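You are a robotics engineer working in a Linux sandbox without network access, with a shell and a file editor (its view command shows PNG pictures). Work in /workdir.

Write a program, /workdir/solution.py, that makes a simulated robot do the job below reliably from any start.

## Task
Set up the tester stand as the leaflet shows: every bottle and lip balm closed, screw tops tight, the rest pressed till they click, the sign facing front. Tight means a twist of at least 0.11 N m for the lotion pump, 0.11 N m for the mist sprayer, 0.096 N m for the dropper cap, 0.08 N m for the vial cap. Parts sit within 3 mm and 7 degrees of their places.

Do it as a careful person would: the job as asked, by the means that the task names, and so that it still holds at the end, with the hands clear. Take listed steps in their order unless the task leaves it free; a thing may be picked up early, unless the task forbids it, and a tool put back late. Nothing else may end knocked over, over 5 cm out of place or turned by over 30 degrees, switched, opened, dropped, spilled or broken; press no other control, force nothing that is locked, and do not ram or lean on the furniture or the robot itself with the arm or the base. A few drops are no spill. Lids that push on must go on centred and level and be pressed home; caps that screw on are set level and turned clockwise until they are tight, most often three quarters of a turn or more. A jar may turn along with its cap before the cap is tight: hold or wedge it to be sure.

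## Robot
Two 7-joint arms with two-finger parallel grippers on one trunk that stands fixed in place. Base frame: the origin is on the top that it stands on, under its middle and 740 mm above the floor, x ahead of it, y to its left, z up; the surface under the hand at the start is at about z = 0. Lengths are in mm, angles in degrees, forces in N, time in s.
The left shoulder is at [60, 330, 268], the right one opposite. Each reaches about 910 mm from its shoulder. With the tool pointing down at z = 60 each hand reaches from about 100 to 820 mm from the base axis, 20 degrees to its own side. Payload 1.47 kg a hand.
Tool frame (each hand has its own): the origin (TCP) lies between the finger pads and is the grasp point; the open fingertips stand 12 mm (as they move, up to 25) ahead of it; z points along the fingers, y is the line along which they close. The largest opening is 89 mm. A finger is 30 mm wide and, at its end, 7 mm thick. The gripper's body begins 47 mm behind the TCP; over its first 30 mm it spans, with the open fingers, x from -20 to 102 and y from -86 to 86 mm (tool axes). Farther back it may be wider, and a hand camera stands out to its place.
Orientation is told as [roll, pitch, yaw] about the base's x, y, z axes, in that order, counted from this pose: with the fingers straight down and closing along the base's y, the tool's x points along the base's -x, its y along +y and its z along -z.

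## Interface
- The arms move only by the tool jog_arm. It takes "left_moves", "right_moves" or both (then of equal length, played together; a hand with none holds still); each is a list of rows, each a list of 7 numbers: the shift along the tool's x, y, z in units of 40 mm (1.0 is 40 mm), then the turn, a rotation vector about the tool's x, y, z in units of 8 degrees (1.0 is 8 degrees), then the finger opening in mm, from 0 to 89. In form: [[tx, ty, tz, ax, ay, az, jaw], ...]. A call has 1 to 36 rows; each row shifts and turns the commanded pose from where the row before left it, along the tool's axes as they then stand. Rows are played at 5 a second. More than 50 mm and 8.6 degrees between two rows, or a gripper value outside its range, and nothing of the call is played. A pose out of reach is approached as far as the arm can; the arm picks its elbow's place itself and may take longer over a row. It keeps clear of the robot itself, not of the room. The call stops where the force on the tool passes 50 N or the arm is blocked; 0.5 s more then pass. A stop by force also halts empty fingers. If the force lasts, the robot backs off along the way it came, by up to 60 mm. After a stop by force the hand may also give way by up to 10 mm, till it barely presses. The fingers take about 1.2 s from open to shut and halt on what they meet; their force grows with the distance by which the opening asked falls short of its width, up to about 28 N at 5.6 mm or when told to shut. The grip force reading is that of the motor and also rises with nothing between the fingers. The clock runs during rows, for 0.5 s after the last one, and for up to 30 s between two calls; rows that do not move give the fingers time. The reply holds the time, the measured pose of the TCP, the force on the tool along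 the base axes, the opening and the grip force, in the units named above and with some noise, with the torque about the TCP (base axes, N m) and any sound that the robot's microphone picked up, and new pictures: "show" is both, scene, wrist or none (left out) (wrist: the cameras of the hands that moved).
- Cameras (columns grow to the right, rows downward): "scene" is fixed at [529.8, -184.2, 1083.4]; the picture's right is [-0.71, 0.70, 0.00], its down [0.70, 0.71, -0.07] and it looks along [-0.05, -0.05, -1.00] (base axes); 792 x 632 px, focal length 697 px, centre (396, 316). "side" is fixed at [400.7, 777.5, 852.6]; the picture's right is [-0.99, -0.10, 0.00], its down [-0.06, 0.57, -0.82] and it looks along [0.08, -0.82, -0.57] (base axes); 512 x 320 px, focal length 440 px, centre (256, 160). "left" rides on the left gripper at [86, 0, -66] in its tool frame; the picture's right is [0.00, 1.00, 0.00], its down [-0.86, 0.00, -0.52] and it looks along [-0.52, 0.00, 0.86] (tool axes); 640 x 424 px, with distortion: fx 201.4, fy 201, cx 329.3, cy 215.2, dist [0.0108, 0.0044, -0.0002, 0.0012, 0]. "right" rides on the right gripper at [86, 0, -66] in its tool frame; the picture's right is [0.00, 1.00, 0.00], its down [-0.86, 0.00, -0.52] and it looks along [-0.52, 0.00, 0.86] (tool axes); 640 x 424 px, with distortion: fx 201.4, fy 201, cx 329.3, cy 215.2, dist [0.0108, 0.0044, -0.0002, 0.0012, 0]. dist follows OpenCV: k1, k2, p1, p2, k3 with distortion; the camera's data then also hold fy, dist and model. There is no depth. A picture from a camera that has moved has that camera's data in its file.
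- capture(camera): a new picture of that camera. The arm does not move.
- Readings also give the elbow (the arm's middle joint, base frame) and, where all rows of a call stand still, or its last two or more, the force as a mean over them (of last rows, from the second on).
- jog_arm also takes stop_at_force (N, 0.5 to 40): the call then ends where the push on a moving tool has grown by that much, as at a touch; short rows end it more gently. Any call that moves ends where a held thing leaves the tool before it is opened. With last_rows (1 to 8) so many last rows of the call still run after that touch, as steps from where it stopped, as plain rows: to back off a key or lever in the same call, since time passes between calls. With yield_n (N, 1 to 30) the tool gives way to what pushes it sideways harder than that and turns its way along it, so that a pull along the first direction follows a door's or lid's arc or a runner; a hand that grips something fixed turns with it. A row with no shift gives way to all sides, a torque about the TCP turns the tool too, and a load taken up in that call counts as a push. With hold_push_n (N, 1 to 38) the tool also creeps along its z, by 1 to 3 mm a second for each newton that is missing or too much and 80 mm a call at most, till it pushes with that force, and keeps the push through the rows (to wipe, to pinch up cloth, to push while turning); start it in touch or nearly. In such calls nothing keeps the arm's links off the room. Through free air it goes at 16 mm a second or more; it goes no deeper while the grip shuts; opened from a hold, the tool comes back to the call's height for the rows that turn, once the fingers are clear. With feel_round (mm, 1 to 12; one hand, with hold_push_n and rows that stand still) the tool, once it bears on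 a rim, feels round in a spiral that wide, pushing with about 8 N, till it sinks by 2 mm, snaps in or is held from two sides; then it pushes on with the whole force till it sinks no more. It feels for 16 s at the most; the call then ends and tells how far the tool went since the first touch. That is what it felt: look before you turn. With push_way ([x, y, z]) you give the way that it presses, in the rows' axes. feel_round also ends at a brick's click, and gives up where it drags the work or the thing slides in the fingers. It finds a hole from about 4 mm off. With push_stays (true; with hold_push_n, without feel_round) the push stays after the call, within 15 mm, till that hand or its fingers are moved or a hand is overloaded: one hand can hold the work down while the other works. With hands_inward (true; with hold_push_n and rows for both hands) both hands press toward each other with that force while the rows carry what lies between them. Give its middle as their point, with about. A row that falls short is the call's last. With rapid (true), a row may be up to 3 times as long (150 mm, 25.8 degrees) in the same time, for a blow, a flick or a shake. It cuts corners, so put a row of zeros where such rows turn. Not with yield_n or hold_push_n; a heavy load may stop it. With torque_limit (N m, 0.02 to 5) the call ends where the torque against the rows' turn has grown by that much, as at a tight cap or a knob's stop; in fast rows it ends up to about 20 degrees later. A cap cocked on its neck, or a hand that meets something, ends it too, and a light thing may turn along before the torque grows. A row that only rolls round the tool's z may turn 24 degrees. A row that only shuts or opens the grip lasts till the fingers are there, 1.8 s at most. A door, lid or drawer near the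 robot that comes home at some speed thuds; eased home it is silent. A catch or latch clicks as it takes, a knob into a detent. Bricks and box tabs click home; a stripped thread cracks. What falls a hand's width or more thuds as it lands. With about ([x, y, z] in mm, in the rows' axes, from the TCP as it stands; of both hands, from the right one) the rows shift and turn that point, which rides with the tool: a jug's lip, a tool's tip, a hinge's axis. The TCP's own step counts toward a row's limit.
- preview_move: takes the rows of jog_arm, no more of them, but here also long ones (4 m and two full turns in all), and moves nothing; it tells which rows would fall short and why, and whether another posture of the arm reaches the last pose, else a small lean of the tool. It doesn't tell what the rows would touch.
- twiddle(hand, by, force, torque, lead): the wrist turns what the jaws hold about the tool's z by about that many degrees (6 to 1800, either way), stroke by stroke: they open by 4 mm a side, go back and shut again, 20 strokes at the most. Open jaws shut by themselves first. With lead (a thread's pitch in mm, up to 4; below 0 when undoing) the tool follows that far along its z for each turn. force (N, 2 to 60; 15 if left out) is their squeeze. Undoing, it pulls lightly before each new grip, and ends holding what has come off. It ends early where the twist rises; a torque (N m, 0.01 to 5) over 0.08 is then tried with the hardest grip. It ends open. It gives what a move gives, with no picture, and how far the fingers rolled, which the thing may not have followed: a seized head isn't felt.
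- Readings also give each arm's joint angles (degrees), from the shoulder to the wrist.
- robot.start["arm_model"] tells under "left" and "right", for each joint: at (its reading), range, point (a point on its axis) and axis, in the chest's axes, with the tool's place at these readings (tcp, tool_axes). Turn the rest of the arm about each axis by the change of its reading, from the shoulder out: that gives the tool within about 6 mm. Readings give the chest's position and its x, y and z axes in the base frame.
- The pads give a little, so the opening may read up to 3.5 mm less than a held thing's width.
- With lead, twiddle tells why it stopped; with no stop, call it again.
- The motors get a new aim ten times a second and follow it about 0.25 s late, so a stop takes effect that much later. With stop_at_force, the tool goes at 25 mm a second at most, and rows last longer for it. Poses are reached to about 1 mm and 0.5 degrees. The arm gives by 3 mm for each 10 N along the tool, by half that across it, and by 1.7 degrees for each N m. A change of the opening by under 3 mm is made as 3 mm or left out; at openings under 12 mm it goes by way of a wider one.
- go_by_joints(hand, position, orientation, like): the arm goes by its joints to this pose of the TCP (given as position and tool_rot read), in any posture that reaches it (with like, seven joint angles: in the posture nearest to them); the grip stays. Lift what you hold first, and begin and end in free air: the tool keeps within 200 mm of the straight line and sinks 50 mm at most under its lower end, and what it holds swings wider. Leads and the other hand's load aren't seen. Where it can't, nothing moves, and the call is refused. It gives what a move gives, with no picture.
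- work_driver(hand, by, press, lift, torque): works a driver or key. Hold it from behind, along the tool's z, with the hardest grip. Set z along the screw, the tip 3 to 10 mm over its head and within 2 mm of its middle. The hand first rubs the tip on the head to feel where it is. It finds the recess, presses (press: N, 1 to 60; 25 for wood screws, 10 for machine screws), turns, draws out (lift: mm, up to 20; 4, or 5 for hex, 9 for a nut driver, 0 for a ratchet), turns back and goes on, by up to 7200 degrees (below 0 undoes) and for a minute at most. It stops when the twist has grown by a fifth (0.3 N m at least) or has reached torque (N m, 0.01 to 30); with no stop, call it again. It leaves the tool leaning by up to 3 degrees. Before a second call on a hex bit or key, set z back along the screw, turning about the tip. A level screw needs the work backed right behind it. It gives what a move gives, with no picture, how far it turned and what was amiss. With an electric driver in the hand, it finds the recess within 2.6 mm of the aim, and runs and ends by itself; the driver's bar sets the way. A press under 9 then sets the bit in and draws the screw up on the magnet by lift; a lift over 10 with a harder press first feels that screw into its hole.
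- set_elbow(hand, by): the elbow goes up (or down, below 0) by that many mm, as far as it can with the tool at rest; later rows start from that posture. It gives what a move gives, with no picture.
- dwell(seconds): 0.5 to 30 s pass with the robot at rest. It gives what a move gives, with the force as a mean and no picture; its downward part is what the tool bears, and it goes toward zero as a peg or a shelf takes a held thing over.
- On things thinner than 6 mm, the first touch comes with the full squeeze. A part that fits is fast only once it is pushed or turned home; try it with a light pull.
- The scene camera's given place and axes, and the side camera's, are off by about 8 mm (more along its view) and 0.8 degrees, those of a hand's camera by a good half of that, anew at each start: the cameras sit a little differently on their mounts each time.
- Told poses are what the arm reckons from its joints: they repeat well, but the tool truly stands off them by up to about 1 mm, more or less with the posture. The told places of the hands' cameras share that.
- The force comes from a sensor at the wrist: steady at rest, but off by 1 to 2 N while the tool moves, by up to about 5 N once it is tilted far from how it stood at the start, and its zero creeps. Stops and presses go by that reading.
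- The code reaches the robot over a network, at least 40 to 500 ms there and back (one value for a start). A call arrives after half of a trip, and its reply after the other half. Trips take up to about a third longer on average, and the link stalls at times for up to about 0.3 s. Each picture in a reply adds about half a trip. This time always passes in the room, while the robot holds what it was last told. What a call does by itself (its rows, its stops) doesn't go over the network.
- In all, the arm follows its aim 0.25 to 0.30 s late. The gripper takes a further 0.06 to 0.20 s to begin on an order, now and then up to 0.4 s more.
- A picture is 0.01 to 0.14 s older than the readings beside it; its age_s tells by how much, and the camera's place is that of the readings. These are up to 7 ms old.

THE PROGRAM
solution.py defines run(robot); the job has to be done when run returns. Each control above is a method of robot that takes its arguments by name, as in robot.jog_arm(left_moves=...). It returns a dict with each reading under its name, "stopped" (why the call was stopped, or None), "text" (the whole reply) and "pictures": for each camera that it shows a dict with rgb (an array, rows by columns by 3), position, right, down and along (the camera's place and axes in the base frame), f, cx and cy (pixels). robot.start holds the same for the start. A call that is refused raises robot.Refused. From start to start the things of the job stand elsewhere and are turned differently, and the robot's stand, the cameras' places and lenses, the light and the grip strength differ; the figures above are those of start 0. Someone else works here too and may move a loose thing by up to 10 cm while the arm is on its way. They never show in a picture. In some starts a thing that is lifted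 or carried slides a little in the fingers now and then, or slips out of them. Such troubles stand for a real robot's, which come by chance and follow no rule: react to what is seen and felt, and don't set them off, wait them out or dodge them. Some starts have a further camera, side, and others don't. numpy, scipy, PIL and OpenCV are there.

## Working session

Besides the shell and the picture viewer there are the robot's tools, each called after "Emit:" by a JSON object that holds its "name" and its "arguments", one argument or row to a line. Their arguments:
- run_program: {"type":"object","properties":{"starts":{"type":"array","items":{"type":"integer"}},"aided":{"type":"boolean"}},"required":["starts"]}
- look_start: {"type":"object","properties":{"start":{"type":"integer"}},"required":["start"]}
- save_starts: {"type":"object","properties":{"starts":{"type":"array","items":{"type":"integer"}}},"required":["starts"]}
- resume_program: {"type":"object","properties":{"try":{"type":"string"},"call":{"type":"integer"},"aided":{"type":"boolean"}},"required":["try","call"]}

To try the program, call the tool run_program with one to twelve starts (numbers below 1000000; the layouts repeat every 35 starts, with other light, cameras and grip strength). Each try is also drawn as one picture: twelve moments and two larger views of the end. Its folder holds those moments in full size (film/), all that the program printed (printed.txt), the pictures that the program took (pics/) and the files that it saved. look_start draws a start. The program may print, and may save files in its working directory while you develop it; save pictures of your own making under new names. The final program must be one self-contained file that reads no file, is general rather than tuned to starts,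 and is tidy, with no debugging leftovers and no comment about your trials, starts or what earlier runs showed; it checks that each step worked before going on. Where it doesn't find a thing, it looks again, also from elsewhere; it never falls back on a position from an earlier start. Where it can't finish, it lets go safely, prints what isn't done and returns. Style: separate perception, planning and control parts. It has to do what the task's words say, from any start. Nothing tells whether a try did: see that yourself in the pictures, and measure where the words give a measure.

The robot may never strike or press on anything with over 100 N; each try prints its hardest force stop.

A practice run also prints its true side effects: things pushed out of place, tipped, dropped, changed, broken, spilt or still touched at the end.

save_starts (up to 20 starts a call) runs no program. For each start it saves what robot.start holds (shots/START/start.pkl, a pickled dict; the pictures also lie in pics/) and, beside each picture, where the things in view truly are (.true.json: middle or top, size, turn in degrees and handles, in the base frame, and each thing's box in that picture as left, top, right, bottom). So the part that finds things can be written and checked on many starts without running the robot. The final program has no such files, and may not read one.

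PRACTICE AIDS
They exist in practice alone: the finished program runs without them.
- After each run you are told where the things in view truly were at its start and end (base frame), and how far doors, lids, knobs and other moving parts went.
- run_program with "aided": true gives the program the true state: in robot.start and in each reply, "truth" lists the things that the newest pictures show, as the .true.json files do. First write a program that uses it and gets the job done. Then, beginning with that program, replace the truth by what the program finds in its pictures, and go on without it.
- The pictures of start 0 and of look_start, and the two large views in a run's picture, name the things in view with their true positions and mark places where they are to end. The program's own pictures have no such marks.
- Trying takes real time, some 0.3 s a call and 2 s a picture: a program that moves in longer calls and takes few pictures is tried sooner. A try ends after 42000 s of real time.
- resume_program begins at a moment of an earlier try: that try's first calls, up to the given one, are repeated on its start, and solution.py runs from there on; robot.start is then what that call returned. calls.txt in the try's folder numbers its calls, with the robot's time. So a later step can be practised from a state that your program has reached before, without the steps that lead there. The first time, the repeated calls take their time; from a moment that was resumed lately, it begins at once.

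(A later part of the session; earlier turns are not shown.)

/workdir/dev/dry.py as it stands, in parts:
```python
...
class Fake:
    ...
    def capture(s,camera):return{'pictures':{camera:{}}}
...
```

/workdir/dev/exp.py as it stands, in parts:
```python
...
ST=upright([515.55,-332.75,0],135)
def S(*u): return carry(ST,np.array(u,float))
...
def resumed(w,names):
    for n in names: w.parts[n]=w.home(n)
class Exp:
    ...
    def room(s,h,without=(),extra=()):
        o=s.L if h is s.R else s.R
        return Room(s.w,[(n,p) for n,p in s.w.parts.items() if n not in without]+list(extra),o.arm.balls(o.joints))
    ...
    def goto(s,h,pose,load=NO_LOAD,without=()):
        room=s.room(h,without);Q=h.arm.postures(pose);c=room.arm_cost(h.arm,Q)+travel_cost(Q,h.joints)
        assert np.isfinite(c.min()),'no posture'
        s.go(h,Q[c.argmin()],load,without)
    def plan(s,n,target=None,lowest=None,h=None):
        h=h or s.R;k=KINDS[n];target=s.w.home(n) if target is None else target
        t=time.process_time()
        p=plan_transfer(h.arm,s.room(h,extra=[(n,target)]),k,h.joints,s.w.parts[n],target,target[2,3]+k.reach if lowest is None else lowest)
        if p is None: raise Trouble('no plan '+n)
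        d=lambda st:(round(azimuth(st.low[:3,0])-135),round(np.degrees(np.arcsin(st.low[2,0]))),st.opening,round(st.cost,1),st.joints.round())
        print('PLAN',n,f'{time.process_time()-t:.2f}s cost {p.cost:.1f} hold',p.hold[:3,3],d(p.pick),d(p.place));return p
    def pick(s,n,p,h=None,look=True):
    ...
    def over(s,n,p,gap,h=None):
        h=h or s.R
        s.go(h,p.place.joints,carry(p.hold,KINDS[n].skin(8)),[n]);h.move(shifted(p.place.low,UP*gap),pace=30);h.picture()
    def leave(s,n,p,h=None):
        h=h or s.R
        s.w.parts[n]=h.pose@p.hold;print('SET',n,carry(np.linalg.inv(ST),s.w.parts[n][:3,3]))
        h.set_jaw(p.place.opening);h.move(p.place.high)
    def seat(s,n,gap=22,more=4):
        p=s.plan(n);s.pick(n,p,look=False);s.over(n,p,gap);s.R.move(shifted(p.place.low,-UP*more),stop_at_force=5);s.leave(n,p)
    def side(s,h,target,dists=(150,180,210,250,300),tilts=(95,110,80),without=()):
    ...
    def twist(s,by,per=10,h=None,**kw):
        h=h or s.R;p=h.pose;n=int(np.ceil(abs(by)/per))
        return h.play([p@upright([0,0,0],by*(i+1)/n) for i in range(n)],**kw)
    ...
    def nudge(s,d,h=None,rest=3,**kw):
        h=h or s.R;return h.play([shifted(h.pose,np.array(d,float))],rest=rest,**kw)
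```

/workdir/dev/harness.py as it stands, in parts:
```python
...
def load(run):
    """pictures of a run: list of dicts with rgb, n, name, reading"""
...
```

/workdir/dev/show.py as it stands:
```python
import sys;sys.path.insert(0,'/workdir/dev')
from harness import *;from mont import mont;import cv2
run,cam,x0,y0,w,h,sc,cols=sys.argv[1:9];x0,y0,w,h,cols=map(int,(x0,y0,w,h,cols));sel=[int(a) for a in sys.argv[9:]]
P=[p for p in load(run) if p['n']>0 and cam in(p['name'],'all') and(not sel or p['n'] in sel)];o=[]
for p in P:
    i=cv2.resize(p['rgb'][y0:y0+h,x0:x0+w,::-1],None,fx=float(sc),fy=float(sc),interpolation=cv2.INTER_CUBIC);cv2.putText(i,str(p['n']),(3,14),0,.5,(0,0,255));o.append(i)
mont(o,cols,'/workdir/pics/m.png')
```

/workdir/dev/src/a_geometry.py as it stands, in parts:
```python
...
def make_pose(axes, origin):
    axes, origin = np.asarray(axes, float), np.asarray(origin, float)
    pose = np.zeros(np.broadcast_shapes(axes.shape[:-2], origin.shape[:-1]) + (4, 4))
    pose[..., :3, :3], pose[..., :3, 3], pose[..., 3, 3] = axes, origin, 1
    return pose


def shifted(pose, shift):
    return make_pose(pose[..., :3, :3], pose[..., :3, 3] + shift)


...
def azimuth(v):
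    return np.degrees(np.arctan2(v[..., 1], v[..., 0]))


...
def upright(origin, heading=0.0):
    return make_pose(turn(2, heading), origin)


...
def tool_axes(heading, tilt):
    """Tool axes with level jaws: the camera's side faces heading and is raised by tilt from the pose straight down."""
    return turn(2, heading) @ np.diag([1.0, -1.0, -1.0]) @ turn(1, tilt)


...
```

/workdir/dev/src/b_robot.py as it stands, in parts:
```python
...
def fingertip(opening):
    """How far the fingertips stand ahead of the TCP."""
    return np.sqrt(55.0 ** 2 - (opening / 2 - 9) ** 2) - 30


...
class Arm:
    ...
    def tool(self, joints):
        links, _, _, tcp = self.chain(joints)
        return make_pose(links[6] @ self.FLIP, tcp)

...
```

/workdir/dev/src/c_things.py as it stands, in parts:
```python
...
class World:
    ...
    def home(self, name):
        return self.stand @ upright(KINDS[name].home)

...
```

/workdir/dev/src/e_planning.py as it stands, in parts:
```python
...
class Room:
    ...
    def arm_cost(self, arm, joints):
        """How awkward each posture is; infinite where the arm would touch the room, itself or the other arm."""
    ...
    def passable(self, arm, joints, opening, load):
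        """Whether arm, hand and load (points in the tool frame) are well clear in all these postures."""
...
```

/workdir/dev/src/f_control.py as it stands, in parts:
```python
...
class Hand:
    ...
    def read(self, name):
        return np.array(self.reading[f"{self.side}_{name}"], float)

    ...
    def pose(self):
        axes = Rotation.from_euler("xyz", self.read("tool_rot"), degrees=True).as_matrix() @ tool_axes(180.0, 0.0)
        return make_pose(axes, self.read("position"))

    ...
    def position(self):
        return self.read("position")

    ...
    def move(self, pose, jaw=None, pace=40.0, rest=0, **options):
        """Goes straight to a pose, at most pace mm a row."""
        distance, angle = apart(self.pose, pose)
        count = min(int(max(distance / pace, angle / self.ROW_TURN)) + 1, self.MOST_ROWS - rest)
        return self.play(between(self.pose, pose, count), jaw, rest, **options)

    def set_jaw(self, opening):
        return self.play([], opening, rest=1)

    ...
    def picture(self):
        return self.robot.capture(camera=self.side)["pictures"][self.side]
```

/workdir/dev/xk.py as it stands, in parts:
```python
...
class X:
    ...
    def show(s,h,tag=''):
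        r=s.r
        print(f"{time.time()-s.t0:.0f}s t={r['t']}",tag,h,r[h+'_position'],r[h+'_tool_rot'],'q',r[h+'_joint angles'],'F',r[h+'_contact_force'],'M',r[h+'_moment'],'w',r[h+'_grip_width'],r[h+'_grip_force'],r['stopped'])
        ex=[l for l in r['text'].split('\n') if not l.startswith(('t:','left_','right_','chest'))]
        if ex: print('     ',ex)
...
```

View /workdir/pics/m.png

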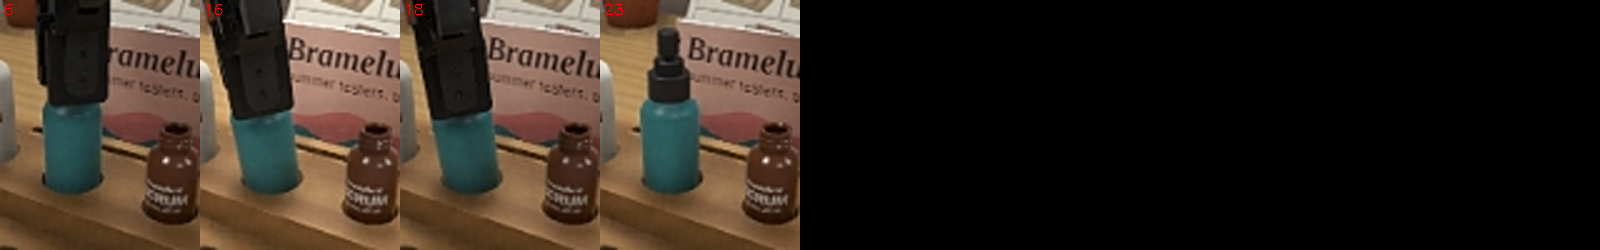

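```bash
cd /workdir; sed -n '187,192p' runs/016_start0/calls.txt; cat > solution.py <<'E'
import sys; sys.path.insert(0,'/workdir/dev')
from exp import *
def run(robot):
    x=Exp(robot);R,L=x.R,x.L;way=-ST[:3,1]
    for k in range(2):
        for i in range(14):
            x.twist(3,per=3);print('T',round(R.read('moment')@R.pose[:3,2],3),'lat',round(R.read('contact_force')@way,1),R.read('contact_force'),R.read('tool_rot'))
        r=L.picture()
        x.nudge(way*2-UP*1);print('nudged',R.read('contact_force'))
    r=x.robot.capture(camera='left');print(r.get('truth'))
E
```

```text
187 261.3 s jog_arm
188 262.9 s jog_arm
189 264.5 s jog_arm
190 264.6 s capture
191 265.8 s jog_arm
192 265.9 s capture
```

Emit:
{"name": "resume_program", "arguments": {
  "try": "016_start0",
  "call": 190,
  "aided": true
}}

```text
start 0: the program ran to its end; ended at 292 s after 33 calls; force stops 0; side effects: testers mist is still touched; testers mist pump is still touched; picture: runs/017_start0/film.png
truly, at the start (base frame, mm): lotion bottle middle [591.0, -527.0, 53.0], turned 135.0 degrees; mist bottle middle [640.0, -576.0, 48.0], turned 135.0 degrees; serum bottle middle [683.0, -618.0, 40.0], turned 135.0 degrees; scent vial middle [615.0, -215.0, 40.0], turned 170.0 degrees; lip balm tube middle [682.0, -350.0, 38.0], turned 8.0 degrees; lip balm tube middle [753.0, -531.0, 38.0], turned -63.0 degrees; lip balm tube middle [737.0, -584.0, 38.0], turned -96.0 degrees; lip balm tube middle [627.0, -259.0, 38.0], turned -117.0 degrees; header sign middle [432.0, -417.0, 63.0], turned 135.0 degrees; lotion pump middle [358.0, -106.0, 22.0], turned -116.0 degrees; wide clear cover middle [436.0, -153.0, 22.0], turned 108.0 degrees; mist sprayer middle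 [274.0, -218.0, 60.0], turned 135.0 degrees; slim clear cover middle [156.0, -156.0, 11.0], turned -116.0 degrees; dropper cap middle [350.0, -261.0, 20.0], turned -123.0 degrees; roller insert middle [279.0, -16.0, 8.0], turned -61.0 degrees; vial cap middle [339.0, -51.0, 19.0], turned 75.0 degrees
truly, at the end (base frame, mm): lotion bottle middle [570.0, -409.0, 79.0], turned 154.0 degrees; mist bottle middle [528.0, -355.0, 77.0], turned -45.0 degrees; serum bottle middle [477.0, -317.0, 66.0], turned 136.0 degrees; scent vial middle [436.0, -276.0, 66.0], turned 170.0 degrees; lip balm tube middle [682.0, -350.0, 38.0], turned 8.0 degrees; lip balm tube middle [754.0, -531.0, 38.0], turned -63.0 degrees; lip balm tube middle [738.0, -584.0, 38.0], turned -96.0 degrees; lip balm tube middle [627.0, -258.0, 38.0], turned -117.0 degrees; header sign middle [432.0, -417.0, 63.0], turned 135.0 degrees; lotion pump middle [352.0, -103.0, 22.0], turned 153.0 degrees; wide clear cover middle [436.0, -153.0, 22.0], turned 108.0 degrees; mist sprayer middle [530.0, -351.0, 94.0], turned -104.0 degrees; slim clear cover middle [156.0, -156.0, 11.0], turned -116.0 degrees; dropper cap middle [350.0, -260.0, 20.0], turned 147.0 degrees; roller insert middle [279.0, -16.0, 8.0], turned -61.0 degrees; vial cap middle [337.0, -51.0, 19.0], turned 164.0 degrees
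```

```bash
cd /workdir; grep -v '^#' runs/017_start0/out.txt | cut -c1-900
```

```text
T 0.002 lat -0.1 [-0.3  0.1 -0.5] [  9.   -7.7 176.5]
T -0.012 lat -0.0 [-0.1  0.1 -0.5] [  9.4  -7.3 173.7]
T -0.018 lat -0.2 [-0.3  0.  -0.2] [  9.8  -6.7 170.7]
T -0.025 lat 0.1 [-0.1  0.2 -0.5] [ 10.1  -6.3 167.7]
T -0.019 lat -0.1 [-0.2  0.1 -0.2] [ 10.5  -5.6 164.6]
T -0.025 lat -0.2 [-0.3  0.  -0.4] [ 10.7  -5.2 161.9]
T -0.019 lat 0.3 [ 0.   0.4 -0.3] [ 11.   -4.7 158.6]
T -0.03 lat 0.1 [-0.1  0.2 -0.4] [ 11.2  -4.3 156. ]
T -0.025 lat 0.1 [-0.2  0.3 -0.6] [ 11.4  -3.5 152.7]
T -0.015 lat -0.1 [-0.4  0.3 -0.3] [ 11.6  -2.8 149.9]
T -0.021 lat -0.0 [-0.2  0.2 -0.4] [ 11.7  -2.4 147.2]
T -0.027 lat -0.1 [-0.3  0.2 -0.4] [ 11.8  -1.6 143.8]
T -0.026 lat -0.1 [-0.3  0.1 -0.3] [ 11.9  -1.1 141.1]
T -0.026 lat -0.5 [-0.5 -0.2 -0.5] [ 12.   -0.4 138.1]
nudged [-2.3 -3.1  2. ]
T -0.046 lat -3.0 [-1.8 -2.5  2.3] [ 11.9   0.3 135.5]
T -0.058 lat -2.8 [-1.5 -2.5  1.8] [ 12.2   0.9 132.5]
T -0.039 lat -2.1 [-1.2 -1.8  2.9] [ 11.9   1.8 129.1]
T -0.035 lat -3.0 [-2.3 -2.   2.7] [ 11.7   2.2 126.5]
T -0.096 lat -4.3 [-2.1 -4.   2.2] [ 11.8   2.8 123.6]
T -0.106 lat -5.8 [-2.9 -5.3  2. ] [ 11.8   3.5 120.4]
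T -0.109 lat -6.7 [-3.6 -5.9  2.9] [ 11.4   3.9 117.6]
T -0.102 lat -6.4 [-4.4 -4.6  3.3] [ 11.2   4.4 114.8]
T -0.058 lat -3.7 [-2.4 -2.8  2.6] [ 10.8   5.1 111.7]
T -0.065 lat -3.7 [-2.8 -2.5  2. ] [ 10.8   5.8 108.9]
T -0.047 lat -3.3 [-2.5 -2.1  1.7] [ 10.5   6.2 105.8]
T -0.066 lat -3.4 [-2.6 -2.2  2.1] [ 10.2   6.6 102.6]
T -0.027 lat -3.3 [-2.9 -1.7  2.4] [ 9.8  7.2 99.7]
T -0.041 lat -2.4 [-2.1 -1.3  2.1] [ 9.2  7.7 96.7]
nudged [-3.4 -2.9  4.9]
[{'name': 'lotion bottle', 'centre': [570.0, -409.0, 79.0], 'size': [40.0, 40.0, 90.0], 'yaw': 154.0, 'tilt': 0, 'foot_top_z': [34.0, 124.0]}, {'name': 'mist bottle', 'centre': [528.0, -355.0, 77.0], 'size': [34.0, 34.0, 80.0], 'yaw': -45.0, 'tilt': 15, 'foot_top_z': [33.0, 120.0]}, {'name': 'serum bottle', 'centre': [477.0, -317.0, 66.0], 'size': [28.0, 28.0, 64.0], 'yaw': 136.0, 'tilt': 0, 'foot_top_z': [34.0, 98.0]}, {'name': 'scent vial', 'centre': [436.0, -276.0, 66.0], 'size': [21.0, 21.0, 64.0], 'yaw': 170.0, 'tilt': 0, 'foot_top_z': [34.0, 98.0]}, {'name': 'lip balm tube', 'centre': [682.0, -350.0, 38.0], 'size': [17.0, 17.0, 60.0], 'yaw': 8.0, 'tilt': 0, 'foot_top_z': [8.0, 68.0]}, {'name': 'lip balm tube', 'centre': [754.0, -531.0, 38.0], 'size': [17.0, 17.0, 60.0], 'yaw': -63.0, 'tilt': 0, 'foot_top_z': [8.0, 68.0]}, {'name': 'lip balm tube', 'centre': [738.0, -584.0, 38.0], '
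```

```bash
cd /workdir; cat > solution.py <<'E'
import sys; sys.path.insert(0,'/workdir/dev')
from exp import *
def run(robot):
    x=Exp(robot);R,L=x.R,x.L;way=-ST[:3,1]
    R.set_jaw(36)
    for lim in (.02,.03,.05):
        for per in (3,12):
            x.twist(24,per=per,torque_limit=lim);print('AIR',lim,per,bool(R.stopped));x.twist(-24,per=12)
    def regrip():
        R.set_jaw(36);T=make_pose(tool_axes(30.,0.),[522.4,-360.8,131])
        x.twist(-((30-azimuth(R.pose[:3,0])+60)%360-60),per=20);R.move(T);R.move(T);R.set_jaw(0)
    for depth,lat in ((7,0),(10,0),(13,0),(10,3),(13,3),(13,6)):
        regrip()
        for lim in (.08,.11,.14,.17,.21):
            z=R.position;d=np.array([-.38,.05,-1])*depth+way*lat
            x.nudge(d,rest=2);F=R.read('contact_force')
            x.twist(24,per=3,torque_limit=lim);hit=bool(R.stopped);print('TRY',depth,lat,F,lim,hit,str(R.stopped)[:18],'after',R.read('contact_force'),R.read('moment')[2],round(R.position[2]-z[2],1))
            if not hit: x.nudge(-d);break
    R.set_jaw(36);R.move(shifted(R.pose,UP*60))
E
python dev/dry.py 016 | tail -2
```

```text
TRY 13 6 [0. 0. 0.] 0.08 False None after [0. 0. 0.] 0.0 -13.0
```

Emit:
{"name": "resume_program", "arguments": {
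  "try": "016_start0",
  "call": 197
}}

```text
start 0: the program ran to its end; ended at 393 s after 104 calls; force stops 0; side effects: none; picture: runs/018_start0/film.png
truly, at the start (base frame, mm): lotion bottle middle [591.0, -527.0, 53.0], turned 135.0 degrees; mist bottle middle [640.0, -576.0, 48.0], turned 135.0 degrees; serum bottle middle [683.0, -618.0, 40.0], turned 135.0 degrees; scent vial middle [615.0, -215.0, 40.0], turned 170.0 degrees; lip balm tube middle [682.0, -350.0, 38.0], turned 8.0 degrees; lip balm tube middle [753.0, -531.0, 38.0], turned -63.0 degrees; lip balm tube middle [737.0, -584.0, 38.0], turned -96.0 degrees; lip balm tube middle [627.0, -259.0, 38.0], turned -117.0 degrees; header sign middle [432.0, -417.0, 63.0], turned 135.0 degrees; lotion pump middle [358.0, -106.0, 22.0], turned -116.0 degrees; wide clear cover middle [436.0, -153.0, 22.0], turned 108.0 degrees; mist sprayer middle [274.0, -218.0, 60.0], turned 135.0 degrees; slim clear cover middle [156.0, -156.0, 11.0], turned -116.0 degrees; dropper cap middle [350.0, -261.0, 20.0], turned -123.0 degrees; roller insert middle [279.0, -16.0, 8.0], turned -61.0 degrees; vial cap middle [339.0, -51.0, 19.0], turned 75.0 degrees
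truly, at the end (base frame, mm): lotion bottle middle [570.0, -409.0, 79.0], turned 154.0 degrees; mist bottle middle [522.0, -361.0, 74.0], turned -90.0 degrees; serum bottle middle [478.0, -317.0, 66.0], turned 136.0 degrees; scent vial middle [436.0, -275.0, 66.0], turned 170.0 degrees; lip balm tube middle [683.0, -350.0, 38.0], turned 8.0 degrees; lip balm tube middle [754.0, -531.0, 38.0], turned -63.0 degrees; lip balm tube middle [738.0, -584.0, 38.0], turned -96.0 degrees; lip balm tube middle [627.0, -258.0, 38.0], turned -117.0 degrees; header sign middle [432.0, -417.0, 63.0], turned 135.0 degrees; lotion pump middle [352.0, -102.0, 22.0], turned 153.0 degrees; wide clear cover middle [436.0, -152.0, 22.0], turned 108.0 degrees; mist sprayer middle [522.0, -361.0, 92.0], turned -149.0 degrees; slim clear cover middle [156.0, -156.0, 11.0], turned -116.0 degrees; dropper cap middle [351.0, -260.0, 19.0], turned 147.0 degrees; roller insert middle [279.0, -16.0, 8.0], turned -61.0 degrees; vial cap middle [337.0, -51.0, 19.0], turned 164.0 degrees
```

```bash
cd /workdir; grep -v '^#' runs/018_start0/out.txt | cut -c1-200
```

```text
AIR 0.02 3 True
AIR 0.02 12 True
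AIR 0.03 3 False
AIR 0.03 12 False
AIR 0.05 3 False
AIR 0.05 12 False
TRY 7 0 [-1.6 -0.9 10.9] 0.08 True stopped in row 5 ( after [-0.7 -0.1  0.5] 0.01 -0.6
TRY 7 0 [-3.2 -0.5 11.5] 0.11 True stopped in row 3 ( after [-1.  -0.3  0.7] 0.0 0.0
TRY 7 0 [-1.7 -0.1 10.9] 0.14 True stopped in row 3 ( after [-0.7  0.2  0.6] 0.0 -0.1
TRY 7 0 [-3.2 -0.6 11.6] 0.17 False None after [-0.9  0.1 10.4] 0.09 -0.1
TRY 10 0 [-2.   1.5 15. ] 0.08 True stopped in row 2 ( after [-0.6 -0.2  0.1] 0.01 -0.9
TRY 10 0 [-2.4 -0.5 15.4] 0.11 True stopped in row 3 ( after [-0.7  0.   0.4] 0.01 -0.5
TRY 10 0 [-3.7 -0.9 16. ] 0.14 True stopped in row 3 ( after [-0.7 -0.1  0.5] 0.01 -0.1
TRY 10 0 [-2.7 -0.7 15.9] 0.17 True stopped in row 3 ( after [-0.2 -0.3  0.5] 0.0 -0.1
TRY 10 0 [-2.2 -0.8 15.7] 0.21 True stopped in row 3 ( after [-0.3 -0.5  0.4] 0.0 -0.1
TRY 13 0 [-3.8  0.7 20.2] 0.08 True stopped in row 2 ( after [-0.4  0.  -0.4] 0.0 -1.1
TRY 13 0 [-2.  -0.2 17.9] 0.11 True stopped in row 2 ( after [-0.5 -0.1  0.3] 0.02 -0.8
TRY 13 0 [-1.4 -0.6 17.5] 0.14 True stopped in row 4 ( after [-0.1 -0.1 -0.2] 0.02 -1.7
TRY 13 0 [-1.9 -0.9 19.6] 0.17 True stopped in row 3 ( after [-0.4 -0.3 -0.1] 0.0 -0.3
TRY 13 0 [-2.4 -0.9 19.7] 0.21 True stopped in row 3 ( after [-0.6 -0.3  0.5] 0.0 -0.1
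TRY 10 3 [-4.2 -0.8 17.5] 0.08 True stopped in row 2 ( after [-0.3  0.  -0.4] 0.0 -0.5
TRY 10 3 [-3.3 -1.  15.4] 0.11 True stopped in row 2 ( after [-0.6 -0.5 -0.3] 0.0 0.0
TRY 10 3 [-4.5 -2.2 16.1] 0.14 True stopped in row 4 ( after [-0.6  0.2 -0.2] 0.01 -0.9
TRY 10 3 [-4.3 -2.2 16.2] 0.17 True stopped in row 3 ( after [-0.2  0.2  0.1] 0.01 -0.2
TRY 10 3 [-4.7 -2.4 16.5] 0.21 True stopped in row 3 ( after [-0.7  0.3  0.3] 0.02 0.1
TRY 13 3 [-3.1 -1.3 18. ] 0.08 True stopped in row 2 ( after [-1.   0.   0.5] 0.01 -0.6
TRY 13 3 [-4.6 -2.  20.1] 0.11 True stopped in row 4 ( after [-0.8  0.1  0.5] 0.01 -2.1
TRY 13 3 [-5.5 -2.9 21.4] 0.14 True stopped in row 3 ( after [-1.  -0.3  0.8] 0.0 -0.3
TRY 13 3 [-4.8 -2.5 21.2] 0.17 True stopped in row 3 ( after [-0.7 -0.2  1. ] 0.01 -0.2
TRY 13 3 [-4.7 -2.5 20.9] 0.21 True stopped in row 3 ( after [-0.6  0.4  0.3] 0.01 -0.2
TRY 13 6 [-3.5 -2.3 20.3] 0.08 True stopped in row 3 ( after [-0.9 -0.4 -0.1] 0.01 -0.7
TRY 13 6 [-2.1 -2.5 18.6] 0.11 True stopped in row 3 ( after [-0.5 -0.2 -0.2] -0.01 -0.8
TRY 13 6 [-4.  -3.6 19.6] 0.14 True stopped in row 3 ( after [-0.7  0.   0.8] -0.06 -0.2
TRY 13 6 [-6.6 -4.9 21.3] 0.17 True stopped in row 2 ( after [-1.2 -0.1  0.9] -0.12 -0.6
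TRY 13 6 [-8.3 -5.  21.4] 0.21 True stopped in row 3 ( after [-2.6 -0.6  2.2] -0.12 0.1
```

```bash
cd /workdir
cat > solution.py <<'E'
import sys; sys.path.insert(0,'/workdir/dev')
from exp import *
def run(robot):
    x=Exp(robot);R,L=x.R,x.L;resumed(x.w,list(KINDS)[:4])
    for n in('yellow tube','purple tube'): x.seat(n,gap=25,more=12)
    for n in('purple cap','yellow cap'):
        tube=x.w.parts[KINDS[n].on];tg=upright(x.w.home(n)[:3,3]*[1,1,0]+UP*(tube[2,3]+44))
        p=x.plan(n,tg);x.pick(n,p);x.over(n,p,30)
        x.side(L,tg[:3,3],dists=(200,230,260,300))
        R.move(shifted(p.place.low,-UP*10),stop_at_force=3);L.picture();print('touch foot',(R.pose@p.hold)[2,3]);tot=np.zeros(3)
        if n=='purple cap':
            for i in range(7):
                d=np.array([-.38,.0,-1])*2.5;x.nudge(d,rest=2);tot+=d
            L.picture();x.nudge(-tot*.9)
        x.leave(n,p);L.picture()
        T=make_pose(p.place.low[:3,:3],tg[:3,3]+UP*(16+fingertip(0)));R.set_jaw(0);R.move(shifted(T,UP*20));R.move(shifted(T,-UP*10),stop_at_force=3);print('top',R.position[2]-fingertip(0))
        tot=np.zeros(3)
        for i in range(8):
            d=np.array([-.38,.0,-1])*3;x.nudge(d,rest=2);tot+=d
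            if R.read('contact_force')[2]>33:break
        L.picture();x.nudge(-tot);R.move(p.place.high,40);L.picture()
        x.goto(L,make_pose(tool_axes(-60,20),[400,200,250]))
    x.seat('sign',gap=25,more=12)
    x.side(L,S(0,40,80),dists=(250,300))
    print(R.reading.keys())
E
python dev/dry.py 009 51 | tail -22 | cut -c1-150
```

```text
PLAN yellow tube 1.16s cost 4.4 hold [ 5.9  0.  49.5] (45, -10, 35, np.float64(2.0), array([-11.,  49., -11.,  62.,  13.,  60., 157.])) (-265, -10, 35
Traceback (most recent call last):
  File "/workdir/dev/dry.py", line 30, in <module>
    try: runpy.run_path('/workdir/solution.py')['run'](Fake({h:np.array(r[h+'_joint angles']) for h in('left','right')}))
         ~~~~~~~~~~~~~~~~~~~~~~~~~~~~~~~~~~~~~~~~~~~~~^^^^^^^^^^^^^^^^^^^^^^^^^^^^^^^^^^^^^^^^^^^^^^^^^^^^^^^^^^^^^^^^^^^
  File "/workdir/solution.py", line 5, in run
    for n in('yellow tube','purple tube'): x.seat(n,gap=25,more=12)
                                           ~~~~~~^^^^^^^^^^^^^^^^^^
  File "/workdir/dev/exp.py", line 58, in seat
    p=s.plan(n);s.pick(n,p,look=False);s.over(n,p,gap);s.R.move(shifted(p.place.low,-UP*more),stop_at_force=5);s.leave(n,p)
                ~~~~~~^^^^^^^^^^^^^^^^
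  File "/workdir/dev/exp.py", line 43, in pick
    s.go(h,p.pick.joints)
    ~~~~^^^^^^^^^^^^^^^^^
  File "/workdir/dev/exp.py", line 28, in go
    if way is None: raise Trouble('no route')
                    ^^^^^^^^^^^^^^^^^^^^^^^^^
a_geometry.Trouble: no route
```

```bash
cd /workdir/dev; cat > t2.py <<'E'
from exp import *
from dry import Fake
r=[p for p in load('009') if p['n']<=51][-1]['reading']
x=Exp(Fake({h:np.array(r[h+'_joint angles']) for h in('left','right')}));sys.stdout=sys.__stdout__
resumed(x.w,list(KINDS)[:4]);p=x.plan('yellow tube');room=x.room(x.R)
for q in (x.R.joints,p.pick.joints):
    print(q,room.arm_cost(x.R.arm,q[None]),room.passable(x.R.arm,q[None],45,NO_LOAD),x.R.arm.tool(q)[:3,3])
E
python t2.py
```

```text
PLAN yellow tube 1.18s cost 4.4 hold [ 5.9  0.  49.5] (45, -10, 35, np.float64(2.0), array([-11.,  49., -11.,  62.,  13.,  60., 157.])) (-265, -10, 35, np.float64(1.9), array([-42.,   7.,  40., 120.,   5.,  49., 125.]))
[-83.2  27.3  99.3 140.3 -45.   57.5 137.4] [0.] False [ 435.2 -268.6  109.9]
[-10.9  49.4 -10.7  61.9  12.8  60.1 157.3] [0.] True [ 750.2 -531.   139.8]
```

```bash
cd /workdir; python dev/dry.py 009 53 | tail -22 | cut -c1-130
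```

```text
PLAN yellow tube 1.42s cost 4.8 hold [ 5.9  0.  49.5] (45, -10, 35, np.float64(2.4), array([-11.,  49., -11.,  62.,  13.,  60., 15
SET yellow tube [-30.  -43.6   4. ]
PLAN purple tube 0.34s cost 3.4 hold [ 5.9  0.  49.5] (-135, -10, 35, np.float64(1.4), array([-18.,  37.,  34.,  84., -19.,  75., 
SET purple tube [ 90.  -43.6   4. ]
PLAN purple cap 0.09s cost 4.5 hold [-0.  0. 28.] (-115, 0, 35, np.float64(1.0), array([-15.,  20.,  50., 126., -23.,  44.,  30.])
SIDE (np.float64(9.068542239250009), array([  46.6,   22.5,  -12.1,  134.4,  135.3,   65.4, -160. ]), 260, 80, 285)
touch foot 38.000001915447854
SET purple cap [ 90.5 -43.1  36.3]
top 53.99999952204636
PLAN yellow cap 0.08s cost 5.1 hold [ 0.  0. 28.] (-125, 0, 35, np.float64(1.5), array([-20.,  12.,  58., 135., -16.,  40.,  39.])
SIDE (np.float64(9.10413318912727), array([  33.9,   37.5,    4.8,  107.1,  131.5,   51.6, -156. ]), 260, 80, 285)
touch foot 38.000000170804924
SET yellow cap [-30.  -43.6  38. ]
top 54.00000006830161
PLAN sign 0.14s cost 3.8 hold [  0.   -0.  110.1] (-180, 0, 22, np.float64(2.7), array([-39., -19.,  23., 131.,   8.,  67.,  25.])
SET sign [ 0.  60.5 22. ]
SIDE (np.float64(8.74460116380861), array([  42.1,   37.7,   -2.8,  102.8,  117.3,   58.8, -144. ]), 250, 80, 270)
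dict_keys(['t', 'stopped', 'text', 'pictures', 'left_position', 'left_tool_rot', 'left_joint angles', 'left_grip_width', 'left_gri
```

Emit:
{"name": "resume_program", "arguments": {
  "try": "009_start0",
  "call": 51
}}

```text
start 0: the program ran to its end; ended at 221 s after 114 calls; force stops 0; side effects: none; picture: runs/019_start0/film.png
truly, at the start (base frame, mm): lotion bottle middle [591.0, -527.0, 53.0], turned 135.0 degrees; mist bottle middle [640.0, -576.0, 48.0], turned 135.0 degrees; serum bottle middle [683.0, -618.0, 40.0], turned 135.0 degrees; scent vial middle [615.0, -215.0, 40.0], turned 170.0 degrees; lip balm tube middle [682.0, -350.0, 38.0], turned 8.0 degrees; lip balm tube middle [753.0, -531.0, 38.0], turned -63.0 degrees; lip balm tube middle [737.0, -584.0, 38.0], turned -96.0 degrees; lip balm tube middle [627.0, -259.0, 38.0], turned -117.0 degrees; header sign middle [432.0, -417.0, 63.0], turned 135.0 degrees; lotion pump middle [358.0, -106.0, 22.0], turned -116.0 degrees; wide clear cover middle [436.0, -153.0, 22.0], turned 108.0 degrees; mist sprayer middle [274.0, -218.0, 60.0], turned 135.0 degrees; slim clear cover middle [156.0, -156.0, 11.0], turned -116.0 degrees; dropper cap middle [350.0, -261.0, 20.0], turned -123.0 degrees; roller insert middle [279.0, -16.0, 8.0], turned -61.0 degrees; vial cap middle [339.0, -51.0, 19.0], turned 75.0 degrees
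truly, at the end (base frame, mm): lotion bottle middle [569.0, -410.0, 79.0], turned 154.0 degrees; mist bottle middle [521.0, -362.0, 74.0], turned 135.0 degrees; serum bottle middle [476.0, -317.0, 66.0], turned 136.0 degrees; scent vial middle [435.0, -276.0, 66.0], turned 170.0 degrees; lip balm tube middle [682.0, -350.0, 38.0], turned 8.0 degrees; lip balm tube middle [569.0, -323.0, 46.0], turned -12.0 degrees; lip balm tube middle [737.0, -584.0, 38.0], turned -96.0 degrees; lip balm tube middle [484.0, -238.0, 46.0], turned -90.0 degrees; header sign middle [474.0, -375.0, 89.0], turned 135.0 degrees; lotion pump middle [352.0, -103.0, 22.0], turned 153.0 degrees; wide clear cover middle [436.0, -153.0, 22.0], turned 108.0 degrees; mist sprayer middle [274.0, -218.0, 60.0], turned 135.0 degrees; slim clear cover middle [156.0, -156.0, 11.0], turned -116.0 degrees; dropper cap middle [369.0, -269.0, 20.0], turned -33.0 degrees; roller insert middle [279.0, -16.0, 8.0], turned -61.0 degrees; vial cap middle [336.0, -51.0, 19.0], turned 164.0 degrees
```

```bash
cd /workdir; grep -v ' pic \|go_by\|PLAN\|SIDE' runs/019_start0/out.txt | sed -e "s/'stop_at_force': //" -e 's/ r\[[^]]*\]//' -e 's/ M\[[^]]*\]//' -e 's/^#//' | cut -c1-400 | awk '/jog[34] /||/STOP|SET|touch|top|dict|ound/'; python dev/show.py 019 left 270 160 120 110 2 6
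```

```text
7 92s R jog3  p[750.0,-531.0,139.5] F[0.0,-0.1,-0.3] w16.9 g27 
9 95s R jog4  p[565.9,-324.9,90.7] F[0.2,0.0,-0.2] w16.9 g28 
11 97s R jog1 {5} p[566.0,-325.3,65.3] F[0.0,0.0,0.3] w16.9 g28 STOP1 touch
SET yellow tube [-30.  -43.7  15.5]
13 100s R jog4  p[564.8,-325.7,185.5] F[0.1,0.2,-0.6] w34.3 g0 
18 109s R jog3  p[630.2,-259.8,140.0] F[0.1,0.0,-0.5] w16.9 g28 
22 114s R jog1 {5} p[484.7,-236.4,65.4] F[0.0,0.5,0.5] w16.9 g28 STOP1 touch
SET purple tube [ 90.5 -43.7  15.6]
24 116s R jog3  p[485.2,-236.1,148.5] F[0.3,0.3,-0.2] w34.3 g0 
37 132s R jog2 {3} p[483.4,-239.1,101.7] F[0.1,0.1,0.7] w17.7 g28 STOP2 touch
touch foot 73.70235806009953
39 133s R jog3  p[482.9,-239.0,101.6] F[0.3,0.3,3.2] w17.7 g28 
40 134s R jog3  p[484.3,-239.1,101.1] F[0.6,0.2,8.4] w17.7 g28 
41 136s R jog3  p[484.2,-238.8,100.9] F[1.0,0.3,12.0] w17.7 g28 
42 137s R jog3  p[479.6,-239.1,91.7] F[0.3,0.2,0.6] w17.7 g28 
43 138s R jog3  p[479.8,-238.9,91.2] F[1.1,0.1,5.1] w17.7 g27 
44 139s R jog3  p[479.8,-239.2,91.0] F[1.0,0.4,6.9] w17.7 g28 
45 140s R jog3  p[480.1,-238.9,90.6] F[0.5,0.1,12.6] w17.7 g28 
47 142s R jog4  p[482.1,-239.1,99.4] F[0.2,0.1,-0.4] w17.7 g28 
SET purple cap [ 89.9 -42.6  71.4]
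53 148s R jog1 {3} p[482.8,-239.0,100.4] F[0.1,0.3,0.8] w0.0 g22 STOP1 touch
top 76.14136013499785
54 150s R jog3  p[482.7,-238.5,100.2] F[-0.6,0.2,5.5] w0.0 g22 
55 151s R jog3  p[482.8,-238.2,100.1] F[-0.3,0.0,10.8] w0.0 g22 
56 152s R jog3  p[483.7,-237.6,99.9] F[-0.8,-0.5,16.6] w0.0 g22 
57 153s R jog3  p[483.7,-237.7,99.8] F[-1.0,-0.3,21.8] w0.0 g22 
58 154s R jog3  p[484.1,-237.6,99.8] F[-1.4,-0.5,25.5] w0.0 g22 
59 156s R jog3  p[484.0,-237.8,99.7] F[-1.3,-0.2,30.9] w0.0 g22 
60 157s R jog3  p[484.3,-237.4,99.6] F[-2.2,-0.8,36.8] w0.0 g22 
62 158s R jog4  p[482.8,-238.0,100.6] F[0.4,0.1,1.8] w0.0 g22 
80 180s R jog2 {3} p[568.1,-322.8,102.1] F[0.0,0.3,0.0] w17.2 g28 STOP2 touch
touch foot 74.10231541719816
SET yellow cap [-30.2 -44.2  74.1]
87 187s R jog1 {3} p[567.7,-322.8,105.8] F[-0.1,0.2,0.9] w0.0 g22 STOP1 touch
top 81.54136013499786
88 188s R jog3  p[567.5,-322.8,105.5] F[-0.2,0.3,4.8] w0.0 g22 
89 190s R jog3  p[567.3,-323.0,105.2] F[-0.1,0.3,9.2] w0.0 g22 
90 191s R jog3  p[567.0,-323.1,105.0] F[0.0,0.3,12.5] w0.0 g22 
91 192s R jog3  p[567.4,-323.2,104.8] F[-0.5,0.3,16.9] w0.0 g22 
92 193s R jog3  p[567.3,-323.2,103.6] F[-1.1,0.4,20.1] w0.0 g22 heard: snap
93 194s R jog3  p[567.1,-323.1,103.5] F[-1.5,0.4,24.7] w0.0 g22 
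94 196s R jog3  p[566.9,-323.2,103.4] F[-1.6,0.4,29.1] w0.0 g22 
95 197s R jog3  p[567.0,-322.7,103.4] F[-2.6,0.1,34.2] w0.0 g22 
97 198s R jog4  p[567.8,-323.0,105.2] F[-0.1,0.2,-0.1] w0.0 g20 
103 207s R jog4  p[431.3,-417.8,142.7] F[0.1,0.3,0.1] w22.1 g0 
106 211s R jog4  p[431.5,-416.8,251.1] F[0.0,0.3,-0.6] w3.9 g26 
108 214s R jog4  p[472.6,-374.9,168.0] F[-0.6,0.1,-0.4] w3.9 g26 
110 216s R jog1 {5} p[473.2,-375.5,144.2] F[-0.2,0.4,-0.2] w3.9 g26 STOP1 touch
SET sign [-0.5 60.  34.1]
112 218s R jog4  p[471.8,-376.0,276.0] F[-0.3,0.3,-0.4] w22.1 g0 
dict_keys(['stopped', 'text', 't', 'left_position', 'left_tool_rot', 'left_contact_force', 'left_moment', 'left_grip_width', 'left_grip_force', 'left_joint angles', 'left_elbow', 'right_position', 'right_tool_rot', 'right_contact_force', 'right_moment', 'right_grip_width', 'right_grip_force', 'right_joint angles', 'right_elbow', "right joints allow a turn about the tool's z of", 'chest position', 
```

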